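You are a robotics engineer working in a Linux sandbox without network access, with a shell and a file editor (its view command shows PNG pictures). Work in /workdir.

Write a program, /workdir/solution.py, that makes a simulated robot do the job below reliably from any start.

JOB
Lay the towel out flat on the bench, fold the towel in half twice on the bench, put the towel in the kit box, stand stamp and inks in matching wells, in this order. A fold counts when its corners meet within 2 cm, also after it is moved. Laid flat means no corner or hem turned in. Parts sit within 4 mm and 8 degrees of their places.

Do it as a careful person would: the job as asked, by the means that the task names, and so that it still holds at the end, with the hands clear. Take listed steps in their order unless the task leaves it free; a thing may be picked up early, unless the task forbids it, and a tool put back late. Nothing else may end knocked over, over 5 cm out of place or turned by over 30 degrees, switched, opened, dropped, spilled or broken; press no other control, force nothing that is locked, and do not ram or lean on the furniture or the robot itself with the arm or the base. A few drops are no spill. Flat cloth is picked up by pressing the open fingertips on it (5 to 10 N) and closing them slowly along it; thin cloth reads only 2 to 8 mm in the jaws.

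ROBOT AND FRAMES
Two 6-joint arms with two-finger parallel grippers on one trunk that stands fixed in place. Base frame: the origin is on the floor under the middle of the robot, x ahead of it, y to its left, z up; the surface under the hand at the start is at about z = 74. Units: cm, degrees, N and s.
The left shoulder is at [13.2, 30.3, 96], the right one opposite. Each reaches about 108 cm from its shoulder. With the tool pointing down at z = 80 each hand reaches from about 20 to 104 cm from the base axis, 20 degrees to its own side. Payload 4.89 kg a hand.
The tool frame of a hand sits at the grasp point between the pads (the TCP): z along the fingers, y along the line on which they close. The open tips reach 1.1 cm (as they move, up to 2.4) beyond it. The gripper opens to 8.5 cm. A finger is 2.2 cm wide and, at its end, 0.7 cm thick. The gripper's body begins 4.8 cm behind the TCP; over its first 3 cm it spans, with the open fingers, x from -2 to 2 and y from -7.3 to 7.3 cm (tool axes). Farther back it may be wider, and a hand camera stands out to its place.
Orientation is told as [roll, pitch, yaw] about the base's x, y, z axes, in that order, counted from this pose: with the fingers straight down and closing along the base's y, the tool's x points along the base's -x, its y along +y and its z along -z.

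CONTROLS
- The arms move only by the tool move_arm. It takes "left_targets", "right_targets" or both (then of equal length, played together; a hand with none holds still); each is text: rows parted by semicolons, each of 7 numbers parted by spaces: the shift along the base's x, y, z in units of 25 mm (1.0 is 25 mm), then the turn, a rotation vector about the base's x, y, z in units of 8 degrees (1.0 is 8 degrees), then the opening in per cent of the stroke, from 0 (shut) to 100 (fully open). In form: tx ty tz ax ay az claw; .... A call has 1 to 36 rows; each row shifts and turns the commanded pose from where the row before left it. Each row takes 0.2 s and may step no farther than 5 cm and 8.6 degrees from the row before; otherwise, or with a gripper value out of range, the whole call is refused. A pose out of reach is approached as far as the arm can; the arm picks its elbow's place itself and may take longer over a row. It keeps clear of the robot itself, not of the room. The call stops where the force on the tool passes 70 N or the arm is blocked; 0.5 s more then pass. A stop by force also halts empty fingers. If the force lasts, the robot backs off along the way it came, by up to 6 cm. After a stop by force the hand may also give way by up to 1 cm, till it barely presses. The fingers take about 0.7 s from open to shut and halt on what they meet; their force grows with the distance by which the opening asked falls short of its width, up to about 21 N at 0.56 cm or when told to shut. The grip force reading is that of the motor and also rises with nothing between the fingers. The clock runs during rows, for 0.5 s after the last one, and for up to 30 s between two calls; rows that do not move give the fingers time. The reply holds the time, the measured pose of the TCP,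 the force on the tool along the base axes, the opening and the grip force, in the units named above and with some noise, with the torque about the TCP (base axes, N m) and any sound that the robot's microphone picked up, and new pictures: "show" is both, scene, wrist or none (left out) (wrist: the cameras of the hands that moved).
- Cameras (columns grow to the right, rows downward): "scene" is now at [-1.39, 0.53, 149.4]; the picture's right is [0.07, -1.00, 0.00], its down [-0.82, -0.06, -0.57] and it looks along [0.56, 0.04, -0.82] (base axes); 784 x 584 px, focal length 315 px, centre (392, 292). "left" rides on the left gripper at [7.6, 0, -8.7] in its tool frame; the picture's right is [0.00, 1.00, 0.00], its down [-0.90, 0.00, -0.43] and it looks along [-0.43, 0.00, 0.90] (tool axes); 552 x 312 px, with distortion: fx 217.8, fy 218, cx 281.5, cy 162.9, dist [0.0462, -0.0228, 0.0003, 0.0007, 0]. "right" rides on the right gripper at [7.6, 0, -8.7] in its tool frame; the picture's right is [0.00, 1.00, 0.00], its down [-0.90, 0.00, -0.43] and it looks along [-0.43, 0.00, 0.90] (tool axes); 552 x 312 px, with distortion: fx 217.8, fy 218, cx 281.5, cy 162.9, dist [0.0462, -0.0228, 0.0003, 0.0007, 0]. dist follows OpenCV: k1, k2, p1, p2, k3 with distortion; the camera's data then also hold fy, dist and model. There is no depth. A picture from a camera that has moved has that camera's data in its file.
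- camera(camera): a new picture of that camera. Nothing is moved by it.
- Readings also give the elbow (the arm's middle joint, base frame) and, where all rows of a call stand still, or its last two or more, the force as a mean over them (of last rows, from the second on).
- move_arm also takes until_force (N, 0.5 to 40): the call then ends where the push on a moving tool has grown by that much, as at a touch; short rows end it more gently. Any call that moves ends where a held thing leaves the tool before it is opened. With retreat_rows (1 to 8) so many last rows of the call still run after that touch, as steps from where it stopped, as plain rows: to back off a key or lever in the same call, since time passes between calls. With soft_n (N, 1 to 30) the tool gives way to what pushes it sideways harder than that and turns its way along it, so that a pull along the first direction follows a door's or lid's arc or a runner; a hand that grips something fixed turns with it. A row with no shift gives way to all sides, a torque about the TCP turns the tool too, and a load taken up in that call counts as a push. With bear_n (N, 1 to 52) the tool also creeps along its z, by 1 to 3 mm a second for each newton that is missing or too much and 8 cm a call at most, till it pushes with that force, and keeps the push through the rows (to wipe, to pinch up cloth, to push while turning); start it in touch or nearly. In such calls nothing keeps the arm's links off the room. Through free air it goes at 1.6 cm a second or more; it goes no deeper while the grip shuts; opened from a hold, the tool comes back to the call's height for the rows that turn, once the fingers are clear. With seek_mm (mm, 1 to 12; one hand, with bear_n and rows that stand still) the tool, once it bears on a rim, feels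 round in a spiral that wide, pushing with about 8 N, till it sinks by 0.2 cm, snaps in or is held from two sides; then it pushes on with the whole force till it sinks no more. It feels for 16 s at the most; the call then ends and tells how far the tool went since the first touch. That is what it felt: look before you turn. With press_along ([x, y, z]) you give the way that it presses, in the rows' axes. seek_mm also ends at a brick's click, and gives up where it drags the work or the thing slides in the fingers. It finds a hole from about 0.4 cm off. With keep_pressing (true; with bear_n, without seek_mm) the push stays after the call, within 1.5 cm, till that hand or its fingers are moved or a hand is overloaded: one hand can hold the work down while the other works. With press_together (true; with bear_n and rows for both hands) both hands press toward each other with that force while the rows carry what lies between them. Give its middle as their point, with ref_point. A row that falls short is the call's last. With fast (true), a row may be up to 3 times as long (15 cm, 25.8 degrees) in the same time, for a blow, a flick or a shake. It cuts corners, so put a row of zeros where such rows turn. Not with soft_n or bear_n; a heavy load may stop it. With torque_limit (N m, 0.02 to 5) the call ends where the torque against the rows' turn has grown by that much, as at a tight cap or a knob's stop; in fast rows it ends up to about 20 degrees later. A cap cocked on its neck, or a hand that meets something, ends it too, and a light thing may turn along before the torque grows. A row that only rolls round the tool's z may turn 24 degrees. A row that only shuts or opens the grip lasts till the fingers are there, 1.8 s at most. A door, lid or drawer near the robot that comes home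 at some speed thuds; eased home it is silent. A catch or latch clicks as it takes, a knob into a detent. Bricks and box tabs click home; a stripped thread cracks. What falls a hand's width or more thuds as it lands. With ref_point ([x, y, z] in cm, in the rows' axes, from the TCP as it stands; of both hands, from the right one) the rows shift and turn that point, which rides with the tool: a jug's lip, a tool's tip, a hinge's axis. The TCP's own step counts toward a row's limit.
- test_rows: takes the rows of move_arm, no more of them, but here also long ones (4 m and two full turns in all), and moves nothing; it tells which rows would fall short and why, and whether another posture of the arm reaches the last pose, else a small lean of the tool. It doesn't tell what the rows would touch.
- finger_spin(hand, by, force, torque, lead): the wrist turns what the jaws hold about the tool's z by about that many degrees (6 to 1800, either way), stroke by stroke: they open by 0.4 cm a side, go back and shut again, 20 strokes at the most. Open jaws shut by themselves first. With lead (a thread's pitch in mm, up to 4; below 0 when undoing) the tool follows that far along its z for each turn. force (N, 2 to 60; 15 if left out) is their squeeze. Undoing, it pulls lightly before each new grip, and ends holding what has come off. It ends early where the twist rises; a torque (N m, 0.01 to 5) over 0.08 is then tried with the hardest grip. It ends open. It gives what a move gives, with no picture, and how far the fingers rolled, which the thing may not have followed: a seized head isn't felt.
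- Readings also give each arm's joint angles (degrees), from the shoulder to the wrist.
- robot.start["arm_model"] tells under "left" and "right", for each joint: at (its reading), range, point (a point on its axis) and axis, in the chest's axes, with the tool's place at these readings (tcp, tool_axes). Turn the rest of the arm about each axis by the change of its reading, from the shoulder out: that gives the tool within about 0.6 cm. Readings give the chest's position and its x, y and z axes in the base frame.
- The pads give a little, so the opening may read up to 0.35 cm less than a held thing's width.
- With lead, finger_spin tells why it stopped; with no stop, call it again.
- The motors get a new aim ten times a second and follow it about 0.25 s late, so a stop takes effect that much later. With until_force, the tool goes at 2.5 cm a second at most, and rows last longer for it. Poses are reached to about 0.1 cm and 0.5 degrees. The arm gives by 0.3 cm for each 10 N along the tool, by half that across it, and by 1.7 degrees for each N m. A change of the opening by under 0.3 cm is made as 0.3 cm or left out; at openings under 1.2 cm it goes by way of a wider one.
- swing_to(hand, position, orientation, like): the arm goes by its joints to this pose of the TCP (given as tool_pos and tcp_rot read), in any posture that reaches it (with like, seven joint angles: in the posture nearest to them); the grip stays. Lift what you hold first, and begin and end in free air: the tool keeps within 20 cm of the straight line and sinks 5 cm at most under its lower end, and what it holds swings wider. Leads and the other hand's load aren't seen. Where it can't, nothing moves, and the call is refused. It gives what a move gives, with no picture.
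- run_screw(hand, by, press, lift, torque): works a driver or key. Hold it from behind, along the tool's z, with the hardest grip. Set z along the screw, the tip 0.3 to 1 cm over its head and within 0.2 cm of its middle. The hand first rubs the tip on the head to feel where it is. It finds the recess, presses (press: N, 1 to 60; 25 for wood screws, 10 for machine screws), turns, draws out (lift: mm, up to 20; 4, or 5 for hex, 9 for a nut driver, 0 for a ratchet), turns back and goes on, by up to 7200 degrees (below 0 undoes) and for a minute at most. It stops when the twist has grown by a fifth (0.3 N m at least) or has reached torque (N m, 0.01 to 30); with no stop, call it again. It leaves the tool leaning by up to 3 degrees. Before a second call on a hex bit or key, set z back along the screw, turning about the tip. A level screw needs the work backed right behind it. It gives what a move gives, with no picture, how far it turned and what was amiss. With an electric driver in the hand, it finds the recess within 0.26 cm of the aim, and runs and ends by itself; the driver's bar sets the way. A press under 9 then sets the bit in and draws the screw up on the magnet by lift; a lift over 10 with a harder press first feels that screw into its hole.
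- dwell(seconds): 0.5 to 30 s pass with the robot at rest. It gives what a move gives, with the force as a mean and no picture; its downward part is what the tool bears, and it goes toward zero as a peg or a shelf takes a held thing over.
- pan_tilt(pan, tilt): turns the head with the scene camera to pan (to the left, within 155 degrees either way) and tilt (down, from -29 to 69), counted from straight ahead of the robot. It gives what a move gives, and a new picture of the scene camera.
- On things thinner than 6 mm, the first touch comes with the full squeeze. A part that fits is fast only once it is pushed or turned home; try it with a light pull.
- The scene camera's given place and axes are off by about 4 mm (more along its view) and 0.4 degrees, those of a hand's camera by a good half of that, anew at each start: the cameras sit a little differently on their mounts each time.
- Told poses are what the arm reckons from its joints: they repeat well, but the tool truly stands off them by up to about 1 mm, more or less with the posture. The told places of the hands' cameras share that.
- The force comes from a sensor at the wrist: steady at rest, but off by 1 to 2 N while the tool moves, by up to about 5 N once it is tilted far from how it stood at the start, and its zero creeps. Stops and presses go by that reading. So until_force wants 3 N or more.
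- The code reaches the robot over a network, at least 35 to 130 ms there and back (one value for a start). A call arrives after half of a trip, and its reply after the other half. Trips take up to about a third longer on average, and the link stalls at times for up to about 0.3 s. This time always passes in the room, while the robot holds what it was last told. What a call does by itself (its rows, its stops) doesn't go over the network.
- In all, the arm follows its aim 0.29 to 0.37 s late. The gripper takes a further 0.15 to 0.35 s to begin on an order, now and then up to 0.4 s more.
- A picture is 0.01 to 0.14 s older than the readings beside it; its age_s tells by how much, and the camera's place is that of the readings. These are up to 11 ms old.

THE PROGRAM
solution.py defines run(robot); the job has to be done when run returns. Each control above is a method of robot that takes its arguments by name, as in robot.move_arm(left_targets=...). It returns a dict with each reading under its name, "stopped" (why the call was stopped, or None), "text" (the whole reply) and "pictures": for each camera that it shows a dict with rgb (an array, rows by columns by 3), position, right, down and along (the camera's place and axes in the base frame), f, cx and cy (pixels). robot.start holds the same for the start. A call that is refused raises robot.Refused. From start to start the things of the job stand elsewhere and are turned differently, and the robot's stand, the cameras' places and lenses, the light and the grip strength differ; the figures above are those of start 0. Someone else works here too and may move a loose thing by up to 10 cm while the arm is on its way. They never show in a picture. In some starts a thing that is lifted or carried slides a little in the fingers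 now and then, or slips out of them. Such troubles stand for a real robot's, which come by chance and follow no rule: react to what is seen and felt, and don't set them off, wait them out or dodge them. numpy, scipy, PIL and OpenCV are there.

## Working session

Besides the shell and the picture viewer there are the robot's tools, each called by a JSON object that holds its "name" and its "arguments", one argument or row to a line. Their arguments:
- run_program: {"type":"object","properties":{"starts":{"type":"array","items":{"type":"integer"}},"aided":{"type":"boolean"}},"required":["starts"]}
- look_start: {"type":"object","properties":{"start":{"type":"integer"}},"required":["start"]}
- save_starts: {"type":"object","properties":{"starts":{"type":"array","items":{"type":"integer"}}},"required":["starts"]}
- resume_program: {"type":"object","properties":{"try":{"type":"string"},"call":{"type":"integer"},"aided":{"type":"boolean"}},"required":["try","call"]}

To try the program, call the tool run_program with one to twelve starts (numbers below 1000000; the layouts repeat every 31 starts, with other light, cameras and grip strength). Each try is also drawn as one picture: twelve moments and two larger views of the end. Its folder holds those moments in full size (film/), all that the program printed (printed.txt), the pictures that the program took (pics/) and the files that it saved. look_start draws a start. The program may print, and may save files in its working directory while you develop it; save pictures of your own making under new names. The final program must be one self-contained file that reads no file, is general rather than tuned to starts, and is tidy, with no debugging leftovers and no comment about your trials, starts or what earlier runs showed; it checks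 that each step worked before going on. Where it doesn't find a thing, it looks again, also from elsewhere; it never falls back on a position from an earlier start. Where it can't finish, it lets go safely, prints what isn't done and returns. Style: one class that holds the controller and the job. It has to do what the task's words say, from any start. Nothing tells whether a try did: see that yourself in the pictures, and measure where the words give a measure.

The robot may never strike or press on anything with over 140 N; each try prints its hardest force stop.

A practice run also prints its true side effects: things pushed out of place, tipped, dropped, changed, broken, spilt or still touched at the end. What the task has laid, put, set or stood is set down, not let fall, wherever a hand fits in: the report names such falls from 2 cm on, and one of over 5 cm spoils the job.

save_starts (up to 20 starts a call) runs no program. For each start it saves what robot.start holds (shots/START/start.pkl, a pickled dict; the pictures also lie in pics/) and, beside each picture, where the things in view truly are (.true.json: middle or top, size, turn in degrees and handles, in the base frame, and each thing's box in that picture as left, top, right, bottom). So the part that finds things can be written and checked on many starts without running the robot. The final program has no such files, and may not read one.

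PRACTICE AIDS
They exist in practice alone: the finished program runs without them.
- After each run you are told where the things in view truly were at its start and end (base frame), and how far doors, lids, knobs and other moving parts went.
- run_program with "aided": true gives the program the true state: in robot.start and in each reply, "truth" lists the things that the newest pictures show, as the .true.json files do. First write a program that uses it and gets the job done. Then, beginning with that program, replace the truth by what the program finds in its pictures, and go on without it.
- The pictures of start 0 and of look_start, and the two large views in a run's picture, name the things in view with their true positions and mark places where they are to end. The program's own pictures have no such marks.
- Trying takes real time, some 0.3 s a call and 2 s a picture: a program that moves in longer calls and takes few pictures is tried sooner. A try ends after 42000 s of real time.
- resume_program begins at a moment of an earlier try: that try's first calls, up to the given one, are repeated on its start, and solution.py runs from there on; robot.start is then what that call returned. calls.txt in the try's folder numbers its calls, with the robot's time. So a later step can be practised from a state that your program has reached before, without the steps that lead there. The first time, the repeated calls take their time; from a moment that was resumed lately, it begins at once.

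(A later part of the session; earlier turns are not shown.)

View /workdir/tmp/a.png

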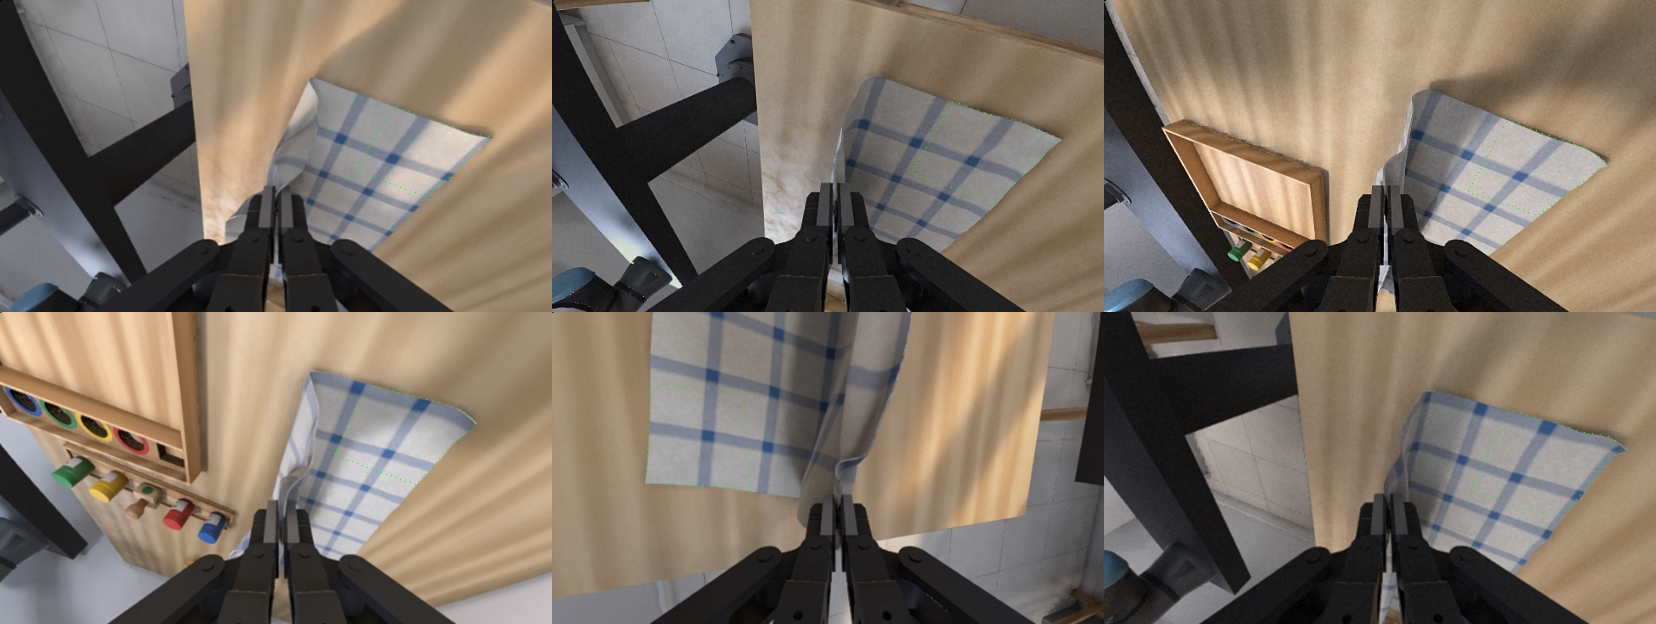

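```bash
cd /workdir && wc -l src/*.py dev/x.py && cat src/00_head.py && cat dev/x.py
```

```text
   132 src/00_head.py
   284 src/10_arm.py
   165 src/20_see.py
   200 src/30_survey.py
   193 src/40_towel_see.py
   389 src/50_towel_hold.py
   132 src/55_smooth.py
   147 src/60_fold.py
   190 src/70_parts.py
    23 dev/x.py
  1855 total
"""Lay a towel flat, fold it twice, put it in the kit box, then seat the stamp and the inks.

Units are cm, degrees and N, in the base frame.  A hand's pose is six numbers: the point where
its shut fingertips meet, its yaw, and its lean (a level vector toward which the fingers point,
as long as the angle by which they leave the vertical).
"""
from itertools import combinations, permutations, product
from types import SimpleNamespace

import cv2
import numpy as np
from scipy import ndimage
from scipy.spatial.transform import Rotation

HANDS = ("left", "right")
SIDE = {"left": 1.0, "right": -1.0}
OTHER = {"left": "right", "right": "left"}
NEAR, FAR = -1, 1               # the towel's two long sides, and the ways toward them

BENCH_Z = 74.0
STROKE = 8.5                    # widest opening of the jaws
TIP = 2.4                       # from the TCP to the shut fingertips
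CAMERA_MOUNT = (-7.6, 0.0, 8.7 + TIP)   # a hand's camera, from its fingertips
FINGERTIP_HALVES = (0.9, 0.5)   # of the end face of the shut fingers
WRIST_RANGE = 168.0
MAX_LEAN = 42.0                 # at the bench; with more, the forearm comes down on things
ARM_GAP = 3.5                   # least room between the two arms
ROOM = (15.0, 135.0, -105.0, 115.0)     # x and y bounds of the bench map
WOOD = np.array([1.17, 1.0, 0.815])     # the bench's colour in a balanced picture
WOOD_WARMTH = 0.35

TOWEL_LONG, TOWEL_SHORT = 47.3, 34.4
TOWEL_DIAGONAL = float(np.hypot(TOWEL_LONG, TOWEL_SHORT))
PAD_LONG, PAD_SHORT = TOWEL_LONG / 2, TOWEL_SHORT / 2      # the towel, folded twice
LAYER = 0.1                     # thickness of the cloth under a fingertip
FIRM = 0.135                    # jaws narrower than this hold cloth by its very edge
DOUBLED = 0.225                 # jaws wider than this hold more than one layer
OUTLINE_STEP = 0.2
RIM = np.array([(a, b) for a in np.linspace(-0.5, 0.5, 11) for b in np.linspace(-0.5, 0.5, 9)
                if 0.5 in (abs(a), abs(b))])        # points round a unit square
BITES = (2.6, 3.0, 3.8, 4.8)    # how much of a corner a pinch takes in, try after try
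TRAIL_WIDTHS = (7, 10, 13, 14, 14, 12, 10, 8, 6)    # room beside a trailed towel, tail to head
KINK = 1.5                      # length of the tip that a pinch may fold over
SCOOP_ROWS = (3, 2, 1, 2, 2, 3, 2, 1, 2)
FOLD_DRAG = {FAR: 0.0, NEAR: 15.0}      # how far the towel is drawn nearer as this side is lifted
FOLD_RISE = {FAR: ((0.14, 7.5), (0.33, 13.0), (0.48, 14.8), (0.66, 14.0)),      # share of the way, height
             NEAR: ((0.42, 9.0), (0.36, 15.5), (0.48, 14.8), (0.66, 14.0))}
FOLD_FALL = ((0.81, 11.2), (0.93, 6.8), (0.97, 1.6), (1.0, 1.2))
CREASE_BITES = (5.0, 5.8, 4.4)

WELL_PITCH, STAMP_PITCH = 5.4, 5.8
WELL_Z = BENCH_Z + 2.3          # top of the insert that holds the wells
RING_RADIUS = 2.47
CAP_RADIUS = 1.8
POT_HEIGHT = 4.9
STAMP_SIDE, BLOCK_HEIGHT, STAMP_HEIGHT = 3.8, 2.7, 6.3
KNOB_RADIUS = 1.28
TRAY_Z = BENCH_Z + 0.5          # floor of the tray, and of the box
BOX_HALF, BOX_DEPTH = 14.5, 3.1
BAY_HALVES = np.array([13.8, 10.5])     # of the box's compartment for the towel
INKS = ("red", "yellow", "green", "blue")
PART_HEIGHT = {"stamp": STAMP_HEIGHT, **dict.fromkeys(INKS, POT_HEIGHT)}
GRIP_HEIGHT = {"stamp": BLOCK_HEIGHT, **dict.fromkeys(INKS, 2.4)}    # fingertips above a part's foot


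class KitJob:
    """Controls the two arms and carries out the job."""

    def __init__(self, robot):
        self.robot = robot
        self.state = dict(robot.start)
        self.opening = {hand: self.state[hand + "_grip_width"] for hand in HANDS}
        self.arms = {hand: self.measure_arm(robot.start["arm_model"][hand]) for hand in HANDS}
        self.mount_error = {"left": np.zeros(3), "right": np.zeros(3), "scene": np.zeros(3)}
        self.wood_seen = {camera: [] for camera in self.mount_error}
        self.bench = None
        self.box = None
        self.parts = {}
        self.done = []
        self.site = None
        self.towel_near = None
        self.misses = []
        self.laid = []

    # ------------------------------------------------------------------ small geometry

    @staticmethod
    def unit(vector):
        vector = np.asarray(vector, float)
        return vector / np.maximum(np.linalg.norm(vector, axis=-1, keepdims=True), 1e-9)

    @staticmethod
    def heading(vector):
        return float(np.degrees(np.arctan2(vector[1], vector[0])))

    @staticmethod
    def toward(degrees):
        return np.array([np.cos(np.radians(degrees)), np.sin(np.radians(degrees))])

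    @staticmethod
    def leftward(vector):
        return np.array([-vector[1], vector[0]])

    @staticmethod
    def wrap(degrees, period=360.0):
        return (degrees + period / 2) % period - period / 2

    @staticmethod
    def gap(a, b):
        return float(np.linalg.norm(np.asarray(a)[:2] - np.asarray(b)[:2]))

    @staticmethod
    def at(point, z, yaw, lean=(0.0, 0.0)):
        return np.array([point[0], point[1], z, yaw, lean[0], lean[1]], float)

    @staticmethod
    def shifted(pose, by=(0.0, 0.0), z=None):
        pose = np.array(pose, float)
        pose[:2] += by
        if z is not None:
            pose[2] = z
        return pose

    @staticmethod
    def raised(pose, by):
        return pose + [0, 0, by, 0, 0, 0]

    def arc(self, first, last, profile):
        """Poses between two others, each given by its share of the way and its height."""
        return [self.shifted(first + share * (last - first), z=BENCH_Z + height)
                for share, height in profile]


@guarded
def run(j):
    j.survey(); log('>> @site',j.site.centre,j.site.angle)
    for k in range(3):
        j.phase=''; shape=j.lay_flat(); log('>> FLAT',j.n,round(j.state['time']),'side',j.held_side(shape))
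        try:
            j.phase='f1'; hems=j.fold_lengthwise(shape)
            j.phase='f2'; h=j.fold_crosswise(hems,3)
            j.phase='bx'; j.box_towel(h,3); log('>> BOXED',j.n,round(j.state['time']))
        except RuntimeError as e:
            log('>> ERR',j.n,str(e)[:100]); j.phase=''; j.put_down()
        j.laid=[]
class Late(Exception): pass
_ft=Dev.find_towel
def _limited(self,*a):
    if self.state['time']>(650 if self.phase else 480): raise Late()
    return _ft(self,*a)
Dev.find_towel=_limited
Dev.limit=700

_go=Dev.grips_on
Dev.grips_on=lambda self,hand,tip,bite:_go(self,hand,tip,max(bite,3.3) if self.phase=='f1' and hand=='right' else bite)
```

```bash
cd /workdir && cat src/60_fold.py
```

```text
    # ------------------------------------------------------------------ folding

    def inspect(self, long, short, tolerance):
        """The outline of the folded towel, which has to be a clean rectangle of this size."""
        shape = self.find_towel(20 + 0.68 * long)
        if min(max(self.misfit(shape, *size)) for size in permutations((long, short))) > tolerance:
            raise RuntimeError("the towel's corners don't meet")
        return shape

    def fold_lengthwise(self, shape):
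        """Bring one long hem over onto the other, taut.  Gives the side on which both then lie."""
        corners, side = self.corners_of(shape), self.held_side(shape)
        grips, goals = self.plan_pair(corners[side], -side), corners[-side]
        if grips is None:
            raise RuntimeError("the towel's corners are out of reach")
        grips = self.take(grips)
        starts = {hand: self.pose(hand) for hand in HANDS}
        self.carry({hand: [self.shifted(start, 2 * goals[hand].ahead, BENCH_Z + 5.5)]
                    for hand, start in starts.items()}, step=2.0)
        span = self.tauten(TOWEL_LONG + 0.5, dict.fromkeys(HANDS, 0.5))
        slack, drag = (span - self.gap(*starts.values())) / 2, -FOLD_DRAG[side] * self.site.ahead
        insets = {hand: (grips[hand].tip.point - starts[hand][:2]) @ corner.ahead + 0.7 * corner.size
                  - 0.3 - np.clip(slack, -0.3, 0.6) for hand, corner in corners[side].items()}

        def paths(profile):
            left, right = (goals[hand].point - insets[hand] * goals[hand].ahead for hand in HANDS)
            for hand, goal in goals.items():
                place = (left + right) / 2 + SIDE[hand] * span / 2 * self.unit(left - right)
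                out = self.toward(self.heading(goal.ahead) - side * SIDE[hand] * grips[hand].slant)
                last = self.laying_pose(hand, place, BENCH_Z + 1.2, grips[hand].last_yaw, out)
                yield hand, self.arc(self.shifted(starts[hand], drag + slack * goal.aside), last, profile)

        for goal in goals.values():
            goal.point = goal.point + drag
        self.carry(dict(paths(FOLD_RISE[side])), step=2.0)
        for hand, goal in goals.items():
            seen = self.same_tip(self.silhouette([self.picture(hand)], goal.point, 9, 0.07), goal, 6.0)
            moved = seen.point + goal.size * goal.out - goal.point
            goal.point, starts[hand] = goal.point + moved, self.shifted(starts[hand], moved)
        self.carry(dict(paths(FOLD_FALL)), step=2.0)
        self.release_corners(grips["left"].tip.hem)
        self.towel_near = shape.centre + drag + TOWEL_SHORT / 4 * goals["left"].ahead
        self.lay_out(goals.values(), 2)
        return -side

    def edge_grip(self, hand, point, out, bite, thickness):
        """A grip on an edge of the folded towel; or None."""
        pose = self.stance(hand, point - (bite - 0.8) / 2 * out, out, bite + 0.8,
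                           self.roll_over(thickness, bite + 0.8))
        if pose is None:
            return None
        return SimpleNamespace(hand=hand, pose=pose, out=out, bite=bite, thickness=thickness,
                               anchor=point - bite * out)

    def take_edge(self, grip, least):
        """Pinch an edge.  If the jaws hold less than this, smooth it out again and give False."""
        self.pinch({grip.hand: grip}, grip.thickness)
        if self.width(grip.hand) > least:
            return True
        self.lift([grip.hand], -3.5, step=0.4, ease=1, until_force=3.5)
        self.stroke({grip.hand: grip.out}, 7.0, 4, (0, 8, 5))
        self.lift([grip.hand], 9)
        return False

    def crosswise_plans(self, shape, hems, bite):
        """The ways for one hand to take either end of the strip over to the other end."""
        corners = self.corners_of(shape)
        ends = {end: (corners[NEAR][end].point + corners[FAR][end].point) / 2 for end in HANDS}
        for hand, end in product(HANDS, HANDS):
            moving, stack = corners[hems][end], corners[hems][OTHER[end]]
            out = self.unit(ends[end] - ends[OTHER[end]])
            grip = self.edge_grip(hand, ends[end], out, bite, 2 * LAYER)
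            if grip is None:
                continue
            middle = stack.point - (self.gap(moving.point, ends[end]) - 0.2) * stack.ahead
            goal = middle + (bite - 0.4) * out
            last = self.laying_pose(hand, goal, BENCH_Z + 1.8, grip.pose[3], -out)
            path = [self.at((grip.anchor + goal) / 2, BENCH_Z + PAD_LONG - bite + 1.4, last[3]),
                    self.at(goal + 3.1 * out, BENCH_Z + 6.5, last[3], last[4:6] / 2), last]
            if self.gap(last, goal) < 0.1 and all(self.workable(hand, pose, 1.6)
                                                  for pose in (grip.pose, last)):
                cost = np.hypot(*grip.pose[4:6]) + np.linalg.norm(last[4:6] - 35 * out)
                edges = [SimpleNamespace(point=middle, out=-out),
                         SimpleNamespace(point=stack.point - stack.ahead, out=-out)]
                yield SimpleNamespace(grip=grip, path=path, edges=edges, cost=cost)

    def fold_crosswise(self, hems, tolerance):
        """Fold the strip end over end.  Gives the heading of the new crease from the middle."""
        for bite in (4.8, 5.4, 4.4):
            shape = self.inspect(TOWEL_LONG, PAD_SHORT, tolerance)
            plan = min(self.crosswise_plans(shape, hems, bite), key=lambda plan: plan.cost, default=None)
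            if plan and self.take_edge(plan.grip, 0.235):
                hand, out = plan.grip.hand, plan.grip.out
                self.make_way(hand, plan.path)
                self.carry({hand: plan.path[:1]}, step=2.0, ease=3)
                self.carry({hand: plan.path[1:]}, step=1.5, ease=3)
                self.release({hand: -out}, draw=5.5)
                self.towel_near = shape.centre - PAD_LONG / 2 * out
                self.lay_out(plan.edges, 4)
                return self.heading(out)
        raise RuntimeError("the end of the folded towel could not be pinched")

    # ------------------------------------------------------------------ into the box

    def box_towel(self, heading, tolerance):
        """Take the folded towel by its crease, which lies roughly this way, and lay it in the bay."""
        for bite in CREASE_BITES:
            self.find_box()
            corners = self.box_round(self.inspect(PAD_LONG, PAD_SHORT, tolerance)).corners
            middle = corners.mean(axis=0)
            crease = max((corners + np.roll(corners, 1, axis=0)) / 2, key=self.toward(heading).dot)
            plan = self.plan_entry(crease, self.unit(crease - middle), bite)
            if plan and self.take_edge(plan.grip, 0.3):
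                return self.draw_in(plan, tolerance)
        raise RuntimeError("the folded towel could not be picked up")

    def plan_entry(self, crease, out, bite):
        """A grip on the crease, and the pose in which it is laid in the bay; or None."""
        inward = -self.box.along * np.sign(self.box.along @ self.box.bay)
        goal = self.box.bay + (PAD_LONG / 2 - bite + 1.8) * inward
        turn, plans = self.wrap(self.heading(inward) - self.heading(out)), []
        grips = [self.edge_grip(hand, crease, out, bite, 4 * LAYER) for hand in HANDS]
        for grip, slope in product(filter(None, grips), (25, 15, 5, -5)):
            last = self.at(goal, TRAY_Z + 1.5, grip.pose[3] + turn, -slope * inward)
            behind = self.at(self.box.bay - (BOX_HALF + 14) * inward, BENCH_Z + PAD_LONG + 3, last[3])
            if self.workable(grip.hand, last, 1.6):
                cost = 3 * np.hypot(*grip.pose[4:6]) + np.hypot(*self.leaned(grip.hand, behind)[4:6]) - slope
                plans.append(SimpleNamespace(grip=grip, behind=behind, last=last, inward=inward, cost=cost))
        return min(plans, key=lambda plan: plan.cost, default=None)

    def draw_in(self, plan, tolerance):
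        """Lay the towel's free end behind the box and draw it over the wall, so that it stays flat."""
        hand, start = plan.grip.hand, self.pose(plan.grip.hand)
        lifted = [self.at(start[:2] - 12 * plan.grip.out, plan.behind[2], start[3]), plan.behind]
        drawn = [self.raised(plan.behind, -5), self.shifted(plan.behind, 13 * plan.inward, BENCH_Z + 10),
                 self.shifted(plan.last, -3 * plan.inward, BENCH_Z + 6), plan.last]
        self.make_way(hand, lifted + drawn)
        self.carry({hand: lifted}, step=2.5, ease=6)
        self.carry({hand: drawn}, step=1.5, ease=3)
        self.release({hand: plan.inward}, draw=1.4)
        self.towel_near = self.box.bay
        self.find_box()
        shape = self.inspect(PAD_LONG, PAD_SHORT, tolerance + 1.5)
        if self.depth_in_bay(shape.outline).min() < -1.0:
            raise RuntimeError("the towel hangs over the wall of the box")
```

```bash
cd /workdir && cat src/55_smooth.py
```

```text
    # ------------------------------------------------------------------ smoothing

    def smooth_out(self, shape, tolerance):
        """Scoop out turned edges while that helps.  Gives the outline, and whether it is flat."""
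        if not self.well_placed(shape) and self.slide(shape):
            shape = self.find_towel()
        self.lay_out(filter(self.was_laid, self.corners_of(shape)[self.held_side(shape)].values()), 1)
        before = np.inf
        while True:
            shape = self.scan(shape)
            if not self.lies_open(shape):
                return shape, False
            flaws = [flaw for flaw in self.flaws_of(shape) if flaw.size > 0.9]
            total = sum(flaw.size for flaw in flaws)
            if not flaws or total > 0.8 * before:
                return shape, all(flaw.size < tolerance for flaw in flaws)
            self.scoop(flaws, 1)
            before = total

    def held_side(self, shape):
        """The side of the open towel whose corners were held last."""
        return NEAR if any(map(self.was_laid, self.corners_of(shape)[NEAR].values())) else FAR

    def well_placed(self, shape):
        """Whether an open towel lies clear on the bench, with room for the hands at its corners."""
        room = min(self.clearance(shape.outline).min(), self.on_bench(shape.outline).min() - 1)
        return self.gap(shape.centre, self.site.centre) < 1.5 or (
            room > 1.0 and all(self.plan_pair(pair, -side) for side, pair in self.corners_of(shape).items()))

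    def flaws_of(self, shape):
        """Where an open towel's corners and sides should end, which way, and how much they lack."""
        box = self.box_round(shape)
        lacks = np.maximum(np.tile([TOWEL_SHORT, TOWEL_LONG], 2) - box.sides - 0.6, 0)
        for i, (corner, size) in enumerate(zip(box.corners, box.missing)):
            along = self.unit(box.corners[i - 3] - corner)
            out = -self.leftward(along)
            crease = shape.outline[np.linalg.norm(shape.outline - corner, axis=1) < 1.1 * size + 0.1]
            yield SimpleNamespace(point=corner, size=size,
                                  out=self.unit(corner - crease.mean(axis=0) + 0.3 * (out - along)))
            way, notch = ((shape.outline - corner) @ np.column_stack([along, -out])).T
            lack = np.interp(way, [0, box.sides[i]], [lacks[i - 1], lacks[i - 3]])
            ends = np.linspace(5, box.sides[i] - 5, 3 + i % 2)
            for first, last in zip(ends, ends[1:]):
                own = (way > first) & (way < last) & (notch < 12)
                worst = np.argmax(np.where(own, notch - 0.05 * abs(way - (first + last) / 2), -np.inf))
                yield SimpleNamespace(point=corner + way[worst] * along + lack[worst] * out, out=out,
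                                      size=0.85 * (notch[worst] + lack[worst]))

    def pressings(self, hand, points):
        """The ways for the shut fingertips to go from point to point on the bench without turning."""
        now, heading = self.pose(hand)[3], self.heading(points[1] - points[0])
        lean = 1.05 * max((self.leaned(hand, self.at(point, BENCH_Z + 2, 0.0))[4:6] for point in points),
                          key=np.linalg.norm)
        for turn in (-90, 90, 0, 180):
            pose = self.unwound(hand, self.at(points[0], BENCH_Z, heading + turn, lean))
            pose[2] += abs(self.turn_of(pose).as_matrix()[2, :2]) @ FINGERTIP_HALVES
            last = self.shifted(pose, points[1] - points[0])
            if all(self.comfortable(hand, end, 0.4) and self.headroom(end, 0.0) > 0.6
                   for end in (pose, last)):
                yield SimpleNamespace(pose=pose, last=last,
                                      cost=(turn % 180 == 0) + abs(pose[3] - now) / 300)

    def hover(self, stands, height):
        self.travel({hand: self.raised(stand.pose, height) for hand, stand in stands.items()},
                    over=BENCH_Z + 8, opening=0.0)

    def lay_out(self, edges, layers):
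        """Lay down edges that stand up where they were just held."""
        self.scoop([SimpleNamespace(point=edge.point, out=edge.out, size=2.4) for edge in edges], layers, 2)

    def scoop(self, flaws, layers, passes=None):
        """Share flaws out between the hands, and work on two at a time where there is room."""
        queues = {hand: [] for hand in HANDS}
        for flaw in flaws:
            line = flaw.point - np.outer([2 * flaw.size + 3.0, 1.0], flaw.out)
            leftish = (flaw.point - self.site.centre) @ self.site.left > 0
            for hand in HANDS if leftish else HANDS[::-1]:
                stands = list(self.pressings(hand, line)) if self.elbow_room(line).min() > 1.2 else []
                for stand in stands:
                    stand.body = np.vstack([self.body(hand, end, 0.0) for end in (stand.pose, stand.last)])
                if stands:
                    queues[hand].append((flaw, stands))
                    break
        while any(queues.values()):
            options = {hand: queue[0][1] for hand, queue in queues.items() if queue}
            stands = self.cheapest(options, 0.0) or self.cheapest(dict([options.popitem()]), 0.0)
            self.scoop_at(stands, {hand: queues[hand].pop(0)[0] for hand in stands}, layers, passes)

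    def scoop_at(self, stands, flaws, layers, passes):
        """Feel the cloth's height, then go for each flap's free edge from ever nearer its crease."""
        self.hover(stands, 1.2)
        self.play({hand: [self.pose(hand)] for hand in stands}, [4], bear_n=4, press_along=[0, 0, -1])
        ends = {hand: self.shifted(stand.last, z=self.pose(hand)[2]) for hand, stand in stands.items()}
        largest = max(flaw.size for flaw in flaws.values())
        wide = passes or (largest > KINK + 0.3) * 2 * min(round(0.7 + 0.7 * largest), 4)
        for most, count in ((np.inf, wide), (KINK, 4)):
            for shares in np.linspace(1, 0, count).reshape(-1, 2):
                self.play({hand: np.vstack([self.scoop_path(ends[hand], flaw.out, min(flaw.size + 0.2, most),
                                                            share, layers) for share in shares])
                           for hand, flaw in flaws.items()}, 2 * SCOOP_ROWS)

    def scoop_path(self, end, out, flap, share, layers):
        """One pass: down behind a flap's edge, a little way on, up with it, over, and down on it.

        The finger never drags under load, which would stretch the cloth or shift the towel.
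        """
        low, edge = LAYER * layers + 0.15, flap - 0.4 + 1.2 * share * flap
        backs = [edge + 0.9] * 3 + [edge, edge - 0.45 * flap, 0.6 * flap - 0.5] + [0.5 * flap - 0.8] * 3
        heights = [flap + 1.2, low, low, low, low + 0.55 * flap - 0.15, low + 0.3 * flap, 0, 0, flap + 1.2]
        return [self.shifted(end, -max(back, 0) * out, end[2] + height)
                for back, height in zip(np.minimum.accumulate(backs), heights)]

    def slide(self, shape):
        """Press on both ends of the open towel and slide it onto the site.  False if it can't."""
        corners = self.box_round(shape).corners
        middle, left = corners.mean(axis=0), self.unit([1, 1, -1, -1] @ corners)
        leading = np.sign((self.site.centre - middle) @ self.site.ahead)
        for lead, half in product((9 * leading, 0, -9 * leading), (18, 13)):
            places = {hand: [middle - lead * self.leftward(left) + SIDE[hand] * half * left,
                             self.on_site(lead, SIDE[hand] * half)] for hand in HANDS}
            stands = self.cheapest({hand: list(self.pressings(hand, places[hand])) for hand in HANDS}, 0.0)
            if stands:
                self.hover(stands, 0.9)
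                self.play({hand: self.pose(hand) + np.outer([0, 1, 1], stand.last - stand.pose)
                           for hand, stand in stands.items()}, [4, 13, 1], bear_n=4, press_along=[0, 0, -1])
                self.lift(HANDS, 7)
                self.laid = [self.on_site(*np.array([-self.leftward(left), left]) @ (place - middle))
                             for place in self.laid]
                self.towel_near = self.site.centre
                return True
        return False
```

```bash
cd /workdir && cat src/50_towel_hold.py
```

```text
    # ------------------------------------------------------------------ handling cloth

    def plan_grips(self, tips, bite=BITES[0], held=None):
        """The best way to pinch a tip with each of these hands, beside those `held`; or None."""
        options = {hand: list(self.grips_on(hand, tip, bite)) for hand, tip in tips.items()}
        options.update({hand: [grip] for hand, grip in (held or {}).items()})
        return self.cheapest(options, bite + 0.8)

    def grips_on(self, hand, tip, bite):
        """The ways to pinch a tip that leave the wrist free to turn it as far as planned.

        One finger stands on the cloth and the other sweeps the tip toward it.
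        """
        now, hem = self.pose(hand)[3], tip.hem
        for swing in (0, 15, -15, 30, -30, 42, -42):
            out = self.toward(self.heading(tip.out) + swing)
            across, turns, slant = self.leftward(out), np.zeros(2), 0.0
            if hem:
                slant = np.clip(np.degrees(np.arcsin(SIDE[hand] * out @ hem.left)), 0, 60)
                turns += hem.turn + self.wrap(self.heading(hem.out) - self.heading(out))
                turns[1] += hem.way * SIDE[hand] * slant
            inset = 2.2 * np.sin(np.radians(swing)) * min(abs(swing) / 45, 1)
            middle = tip.point + inset * across - (bite - 0.8) / 2 * out
            for pose in self.stances(hand, middle, out, 2.0, bite + 0.8):
                twist = abs(self.posture(hand, pose).twist + turns).max()
                if twist < WRIST_RANGE:
                    cost = (abs(swing) / 30 + (np.hypot(*pose[4:6]) / 30) ** 2 + twist / 600
                            + abs(pose[3] - now) / 900)
                    yield SimpleNamespace(pose=pose, out=out, bite=bite, cost=cost, tip=tip, slant=slant,
                                          hung_yaw=pose[3] + turns[0], last_yaw=pose[3] + turns[1])

    def was_laid(self, tip):
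        return any(self.gap(tip.point, place) < 6.5 for place in self.laid)

    def stances(self, hand, middle, out, roll, opening):
        """The poses that set both fingertips on the bench round a point, one further `out`."""
        feet = middle + np.outer((-1, 0, 1), (opening / 2 + 0.4) * out)
        if max(self.elbow_room(feet).min(), self.depth_in_bay(feet).min()) < 1.7:
            return
        across = self.leftward(out)
        across *= np.sign(across @ (middle - self.arms[hand].base[:2]))
        for yaw in self.heading(out) + np.array([-90, 90]):
            lean = 0
            while lean < MAX_LEAN:
                heel = min(lean / 12, 1.0) * across
                pose = self.at(middle + heel, BENCH_Z, yaw, lean * across - roll * out)
                easy = self.comfortable(hand, self.shifted(pose, z=BENCH_Z + 2))
                if easy and self.headroom(pose, opening) > 0.5:
                    yield self.unwound(hand, pose)
                lean += 10 if easy or not lean else 2

    def close_up(self, grips):
        """For each hand, a closer look at the tip that it is about to pinch."""
        poses = {hand: self.viewpoint(hand, grip.tip.point - grip.tip.out, 22, [grip.pose[3]])
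                 for hand, grip in grips.items()}
        self.travel(poses, over=BENCH_Z + 8, opening=STROKE)
        return {hand: self.same_tip(self.silhouette([self.picture(hand)], grip.tip.point, 13, 0.07),
                                    grip.tip) for hand, grip in grips.items()}

    def same_tip(self, shape, tip, within=4.0):
        """The tip of a closer view that answers to one seen before."""
        tips = [other for other in (self.tips_of(shape) if shape else [])
                if self.gap(other.point, tip.point) < within and other.out @ tip.out > 0.2]
        if not tips:
            raise RuntimeError("the towel is not where it was")
        same = min(tips, key=lambda other: other.blunt + self.gap(other.point, tip.point) / 3)
        same.hem = tip.hem
        return same

    def pinch(self, grips, thickness=0.0):
        """Press the open fingertips on the cloth and shut them, the inner one staying in place."""
        self.touch_down({hand: grip.pose for hand, grip in grips.items()},
                        {hand: grip.bite + 0.8 for hand, grip in grips.items()})
        force, rows = (10, 10) if thickness else (8, 7)
        self.stroke({hand: grip.out for hand, grip in grips.items()}, 0.0, force, (4, rows, 3),
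                    thickness)
        self.lift(grips, 3.0 if thickness else 1.5, step=1.0)

    def touch_down(self, poses, openings):
        """Bring the hands over these poses and lower each until its fingertips rest there."""
        self.opening.update(openings)
        self.travel({hand: self.shifted(pose, z=BENCH_Z + 2.8) for hand, pose in poses.items()},
                    over=BENCH_Z + 9)
        for hand, pose in poses.items():
            self.move({hand: [self.shifted(pose, z=BENCH_Z - 1.2)]}, step=0.4, ease=1, until_force=3.5)

    def stroke(self, ways, opening, force, timing, thickness=0.0):
        """Bear on the cloth and move the jaws, one finger staying put and one going its way.

        `timing` counts the rows before, during and after the jaws' motion.
        """
        before, during, after = timing
        rows = {}
        for hand, way in ways.items():
            widths = np.linspace(self.opening[hand], opening, during + 1)
            widths = np.pad(widths, (before, after), "edge")
            shifts = widths / 2 - 0.005 * (-1) ** np.arange(len(widths))
            sinking = self.shortening(np.maximum(widths, widths[0]))
            changes = np.column_stack([np.outer(shifts, way), -sinking, 0 * widths,
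                                       -np.outer(self.roll_over(thickness, widths), way)])
            rows[hand] = self.rows_along(hand, self.pose(hand) + changes - changes[0])
            rows[hand][:, 6] = 100 * widths[1:] / STROKE
            self.opening[hand] = opening
        self.send(rows, bear_n=force)

    @staticmethod
    def roll_over(step, opening):
        """The roll that sets the outer fingertip lower than the inner one by this step."""
        return np.minimum(np.degrees(step / (opening + 0.7)), 16 * abs(step))

    @staticmethod
    def shortening(opening):
        """How far the fingertips draw back as the jaws open."""
        return 1.3 * (np.maximum(opening, 0) / STROKE) ** 2.5

    def lift(self, hands, by, **options):
        return self.move({hand: [self.raised(self.pose(hand), by)] for hand in hands}, **options)

    def stance(self, hand, middle, out, opening, roll=0.0):
        """The most upright stance that leaves the wrist free to turn both ways; or None."""
        now = self.pose(hand)[3]
        poses = [pose for pose in self.stances(hand, middle, out, roll, opening)
                 if abs(self.posture(hand, pose).twist) < 125]
        return min(poses, key=lambda pose: np.hypot(*pose[4:6]) + abs(pose[3] - now) / 30,
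                   default=None)

    def holding(self):
        return [hand for hand in HANDS if self.opening[hand] == 0 and self.width(hand) > 0.06]

    def carry(self, paths, **options):
        """A move with cloth in the hands, which must still be there afterwards."""
        self.go(paths, **options)
        if set(paths) - set(self.holding()):
            raise RuntimeError("the towel slipped from a hand")

    def laying_pose(self, hand, point, z, yaw, out):
        """A pose for setting an edge down with the fingers sloping along the cloth."""
        other = OTHER[hand]
        beside = self.parked(other)
        if other in self.holding():
            beside = self.shifted(self.risen(other, z), point - self.pose(hand)[:2], z)
        for slope in (35, 28, 20, 10, 0):
            pose = self.leaned(hand, self.at(point, z, yaw, -slope * out))
            if (not self.posture(hand, pose).cramped
                    and not self.overhang(hand, self.shifted(pose, 2.5 * out))
                    and self.room_between({hand: pose, other: beside}) > ARM_GAP
                    and min(self.headroom(self.shifted(pose, by), 1.6) for by in (0, 2 * out)) > 0.7):
                break
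        return pose

    def release(self, outs, draw=3.5):
        """Open the hands and draw them out from under the cloth."""
        self.set_jaws(outs, 1.6)
        poses = {hand: self.pose(hand) for hand in outs}
        self.move({hand: [self.shifted(pose, (draw - 1) * outs[hand], pose[2] + 0.5),
                          self.shifted(pose, draw * outs[hand], pose[2] + 3),
                          self.at(pose[:2] + draw * outs[hand], BENCH_Z + 8, pose[3])]
                   for hand, pose in poses.items()}, step=2.5)
        self.shake_off(outs)

    def release_corners(self, hem):
        """Let go of two laid corners; one whose tip is doubled under is left standing."""
        outs = {hand: self.toward(self.pose(hand)[3] + 90) for hand in HANDS}
        outs = {hand: hem.way * np.sign(out @ self.site.ahead) * out for hand, out in outs.items()}
        self.laid = [self.pose(hand)[:2] + 2 * outs[hand] for hand in HANDS]
        tucked = [hand for hand in HANDS if self.width(hand) > DOUBLED and hem.way == hem.side]
        if tucked:
            self.move({hand: [self.at(self.pose(hand)[:2] + 0.7 * outs[hand], BENCH_Z + 0.5,
                                      self.pose(hand)[3])] for hand in tucked})
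        self.release({hand: out * (hand not in tucked) for hand, out in outs.items()})

    def shake_off(self, hands):
        """Open wide before rising, so that no cloth stays draped on a finger."""
        self.set_jaws(hands, STROKE)
        self.lift(hands, 5)

    def put_down(self):
        """Lower whatever cloth is held onto a free part of the bench and take the hands away."""
        hands = self.holding()
        if len(hands) == 2 and self.pose("right")[2] > BENCH_Z + 20:
            self.set_jaws([hands.pop()], STROKE)
        paths = {hand: [self.shifted(self.pose(hand), z=BENCH_Z + 3)] for hand in hands}
        if len(hands) == 1 and self.pose(hands[0])[2] > BENCH_Z + 20:
            pose, points = self.pose(hands[0]), self.bench.grid.points[..., :2]
            cost = np.linalg.norm(points - pose[:2], axis=2)
            cost += 9 * np.maximum(14 - np.minimum(self.bench.clear, self.bench.inside), 0)
            for hand in {"left", *hands}:
                cost += 9 * np.maximum(np.linalg.norm(points - self.arms[hand].base[:2], axis=2) - 90, 0)
            above = self.at(points.reshape(-1, 2)[cost.argmin()], BENCH_Z + 50, pose[3])
            paths = {hands[0]: [above, self.shifted(above, z=BENCH_Z + 4)]}
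            self.towel_near = above[:2]
            self.make_way(hands[0], paths[hands[0]])
        if hands:
            self.move(paths, step=3.0, ease=6)
        self.set_jaws(HANDS, 3.0)
        self.move({hand: [self.risen(hand, BENCH_Z + 8)] for hand in HANDS})
        self.shake_off(HANDS)

    # ------------------------------------------------------------------ laying the towel flat

    def lay_flat(self):
        """Work on the towel until its outline is the whole rectangle, and give that outline.

        What is folded on top is scooped outward; what is tucked under comes on top when the
        towel is turned over.
        """
        areas, tolerance = [], 1.1
        for _ in range(30):
            try:
                shape = self.find_towel()
                if self.lies_open(shape):
                    shape, flat = self.smooth_out(shape, tolerance)
                    if flat:
                        return shape
                    tolerance = min(tolerance + 0.1, 1.4)
                areas.append(shape.area)
                stuck = len(areas) > 4 and max(areas[-4:]) < 1.03 * max(areas[:-4])
                grips = None if stuck and not self.lies_open(shape) else self.best_pair(shape)
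                if grips:
                    self.spread(grips)
                else:
                    areas = []
                    self.draw_out(shape)
            except RuntimeError:
                self.put_down()
        raise RuntimeError("the towel would not lie flat")

    def lies_open(self, shape):
        sides, corners = self.misfit(shape, TOWEL_SHORT, TOWEL_LONG)
        return sides < 4.5 and corners < 5 and shape.area > 0.89 * TOWEL_LONG * TOWEL_SHORT

    def draw_out(self, shape):
        """Take the likeliest corner in the left hand and trail the towel out from it."""
        def cost(grip):
            return (grip.tip.angle / 30 + 0.3 * grip.cost + 2 * self.misses_at(grip.tip)
                    - self.gap(grip.tip.point, shape.centre) / 8)

        grips = [grip for tip in self.tips_of(shape) if self.clearance(tip.point) > 1.5
                 for grip in self.grips_on("left", tip, BITES[0])]
        if grips:
            self.take({"left": min(grips, key=cost)}, (3.4, 4.2, 5.4))
            self.trail()
        else:
            self.fetch(shape)

    def fetch(self, shape):
        """Take the towel by its middle and set it down where its corners can be got at."""
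        grips = [self.edge_grip(hand, shape.centre + 3 * out, out, 6.0, 0.0)
                 for hand in HANDS for out in self.toward(np.arange(0, 180, 30)).T]
        grip = min(filter(None, grips), key=lambda grip: np.hypot(*grip.pose[4:6]), default=None)
        if grip is None:
            raise RuntimeError("the towel is out of reach")
        self.pinch({grip.hand: grip})
        self.lift([grip.hand], 45, step=3.0)
        self.put_down()

    def misses_at(self, tip):
        return sum(self.gap(tip.point, point) < 3 for point in self.misses)

    def take(self, grips, bites=BITES):
        """Look closely and pinch, again where a hand gets no firm hold.  Gives the grips made."""
        held = {}
        for bite in bites:
            self.misses += [grip.tip.point for hand, grip in grips.items() if hand not in held]
            tips = self.close_up({hand: grip for hand, grip in grips.items() if hand not in held})
            grips = self.plan_grips(tips, bite, held)
            if grips is None:
                break
            self.pinch({hand: grips[hand] for hand in tips})
            held = {hand: grip for hand, grip in grips.items() if self.width(hand) > FIRM}
            if len(held) == len(grips):
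                self.misses = []
                return grips
            self.release({hand: grip.out for hand, grip in grips.items() if hand not in held})
        raise RuntimeError("a corner could not be pinched")

    def trail(self):
        """Let the towel hang from the left hand, then lay it in a line toward the right one."""
        def merit(line):
            spans = {hand: np.linalg.norm(line - arm.base[:2], axis=1)
                     for hand, arm in self.arms.items()}
            room = np.minimum(self.clearance(line), self.on_bench(line) + 1) - TRAIL_WIDTHS
            return 0.25 * self.gap(line[0], line[-1]) + min(
                2, room.min(), 90 - spans["left"][0], 95 - spans["left"][-1], 95 - spans["right"][-1])

        heads = [self.on_site(ahead, left) for ahead in (-9, -4, 1, 6) for left in (-29, -25, -21)]
        ways = [length * self.toward(self.site.angle + turn)
                for turn in (90, 80, 100, 70, 110, 60, 50) for length in (57, 52, 46)]
        tail, *_, head = max((np.linspace(head + way, head, len(TRAIL_WIDTHS))
                              for way in ways for head in heads), key=merit)
        start = self.pose("left")
        yaw = start[3] + np.clip(self.wrap(self.heading(head - tail) + 90 - start[3], 180), -60, 60)
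        yaw = np.clip(yaw, -130, 110)
        high = BENCH_Z + TOWEL_DIAGONAL + 8
        rise = [self.shifted(start, z=high), self.at(tail, high, yaw), self.at(tail, high - 8, yaw)]
        self.make_way("left", rise + [self.at(head, BENCH_Z + 1.5, yaw)])
        self.carry({"left": rise}, step=4.0, ease=6)
        self.carry({"left": [self.at(head, BENCH_Z + 1.5, yaw)]}, step=3.0, ease=5)
        self.release({"left": self.unit(head - tail)})
        self.towel_near, self.laid = self.site.centre, [head]

    def plan_pair(self, tips, way):
        """Grips on the two ends of what may be a hem, to lay it near or far; or None."""
        left = self.unit(tips["left"].point - tips["right"].point)
        ahead = -self.leftward(left)
        side = FAR if (tips["left"].out + tips["right"].out) @ ahead > 0 else NEAR
        hem = SimpleNamespace(left=left, out=side * ahead, side=side, way=way,
                              turn=self.wrap(self.heading(self.site.left) - self.heading(left)))
        return self.plan_grips({hand: SimpleNamespace(**{**vars(tip), "hem": hem})
                                for hand, tip in tips.items()})

    def doubt(self, shape, first, second):
        """How unlikely two tips are to be the ends of a long hem or, less useful, of a diagonal."""
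        span, share = self.gap(first.point, second.point), shape.area / (TOWEL_LONG * TOWEL_SHORT)
        beside = (shape.outline - first.point) @ self.leftward(self.unit(second.point - first.point))
        as_hem = (max(TOWEL_LONG - 4 - span, 3 * (span - TOWEL_LONG - 0.5), 0) / 4
                  + max(min(beside.max(), -beside.min()) - 3, 0) / (16 if share > 0.5 else 6)
                  + 1.6 * (0.7 - self.runs_with_weave(shape, first.point, second.point))
                  + 2 * (share < 0.33))
        as_diagonal = 1.7 + 2 * (share > 0.5) + max(TOWEL_DIAGONAL - 7 - span, 0) / 4
        return min(as_hem, as_diagonal) + sum(0.8 * tip.blunt + 0.2 * self.misses_at(tip)
                                              for tip in (first, second))

    def best_pair(self, shape):
        """Grips on the two most promising tips, and rather not on those that were just laid."""
        options, wide_open = [], shape.area > 0.65 * TOWEL_LONG * TOWEL_SHORT
        for ends in combinations([tip for tip in self.tips_of(shape) if tip.angle < 147], 2):
            first, second = (tip.point for tip in ends)
            if (self.gap(first, second) > TOWEL_SHORT + 3
                    or wide_open and abs((first - second) @ self.site.left) > TOWEL_SHORT - 2):
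                nearness = (shape.centre - (first + second) / 2) @ self.site.ahead
                doubt = self.doubt(shape, *ends) + wide_open * nearness / 20
                doubt += 1.5 * all(map(self.was_laid, ends))
                options.append((doubt, ends))
        best, least = None, 4.5
        for doubt, ends in sorted(options, key=lambda option: option[0]):
            for left, right in permutations(ends):
                if doubt > least or self.unit(left.point - right.point) @ self.site.left < -0.2:
                    continue
                grips = self.plan_pair({"left": left, "right": right}, NEAR)
                if grips:
                    cost = doubt + 0.1 * sum(grip.cost for grip in grips.values())
                    if cost < least:
                        best, least = grips, cost
        return best

    def tauten(self, most, shares):
        """Draw the hands apart until the cloth pulls.  Gives the span at which it is just taut."""
        across = (self.pose("left") - self.pose("right"))[:2]
        extra = most * self.unit(across) - across
        self.move({hand: [self.shifted(self.pose(hand), SIDE[hand] * share * extra)]
                   for hand, share in shares.items()},
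                  step=0.4 * max(shares.values()) ** 1.5, ease=1, until_force=3)
        return self.gap(*map(self.pose, HANDS)) - 1.2

    def spread(self, grips):
        """Hang the towel from two corners, pull it taut, and lay it on the site."""
        grips = self.take(grips)
        hem, starts = grips["left"].tip.hem, {hand: self.pose(hand) for hand in HANDS}
        span = self.gap(*starts.values()) - 1.5

        def abreast(ahead, z, span, aside=0.0):
            return {hand: self.at(self.on_site(ahead, aside + SIDE[hand] * span / 2), BENCH_Z + z,
                                  grips[hand].hung_yaw) for hand in HANDS}

        hung = abreast(0, TOWEL_SHORT + 4, span, min(span - TOWEL_LONG + 5, 0) / 2)
        self.carry({hand: self.arc(starts[hand], hung[hand], ((0.2, 20), (1, TOWEL_SHORT + 4)))
                    for hand in HANDS}, step=3.5, ease=6)
        span = self.tauten(TOWEL_DIAGONAL, {"left": 1.0, "right": 0.0})
        if self.holding() == ["left"] or (span < TOWEL_SHORT and len(self.holding()) == 2):
            self.set_jaws(["right"], STROKE)
            self.trail()
            return
        drop = TOWEL_SHORT - 2.2 if span < TOWEL_LONG else TOWEL_LONG * TOWEL_SHORT / TOWEL_DIAGONAL
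        hung = abreast(PAD_SHORT + 6.5, drop + 1.5, span)
        self.carry({hand: [hung[hand]] for hand in HANDS}, step=3.0, ease=6)
        paths = {}
        for hand, grip in grips.items():
            places = [self.on_site(PAD_SHORT - drop, SIDE[hand] * half)
                      for half in np.arange(span / 2, 12, -0.5)]
            place = next((place for place in places if self.elbow_room(place) > 4), places[-1])
            out = -self.toward(self.site.angle - SIDE[hand] * grip.slant)
            last = self.laying_pose(hand, place, BENCH_Z + 1.0, grip.last_yaw, out)
            paths[hand] = self.arc(self.pose(hand), last,
                                   ((0.15, drop - 2.5), (0.6, 0.52 * drop), (0.94, 3.0), (1, 1.0)))
        self.carry(paths, step=2.5, ease=3)
        self.release_corners(hem)
        self.towel_near = self.site.centre
```

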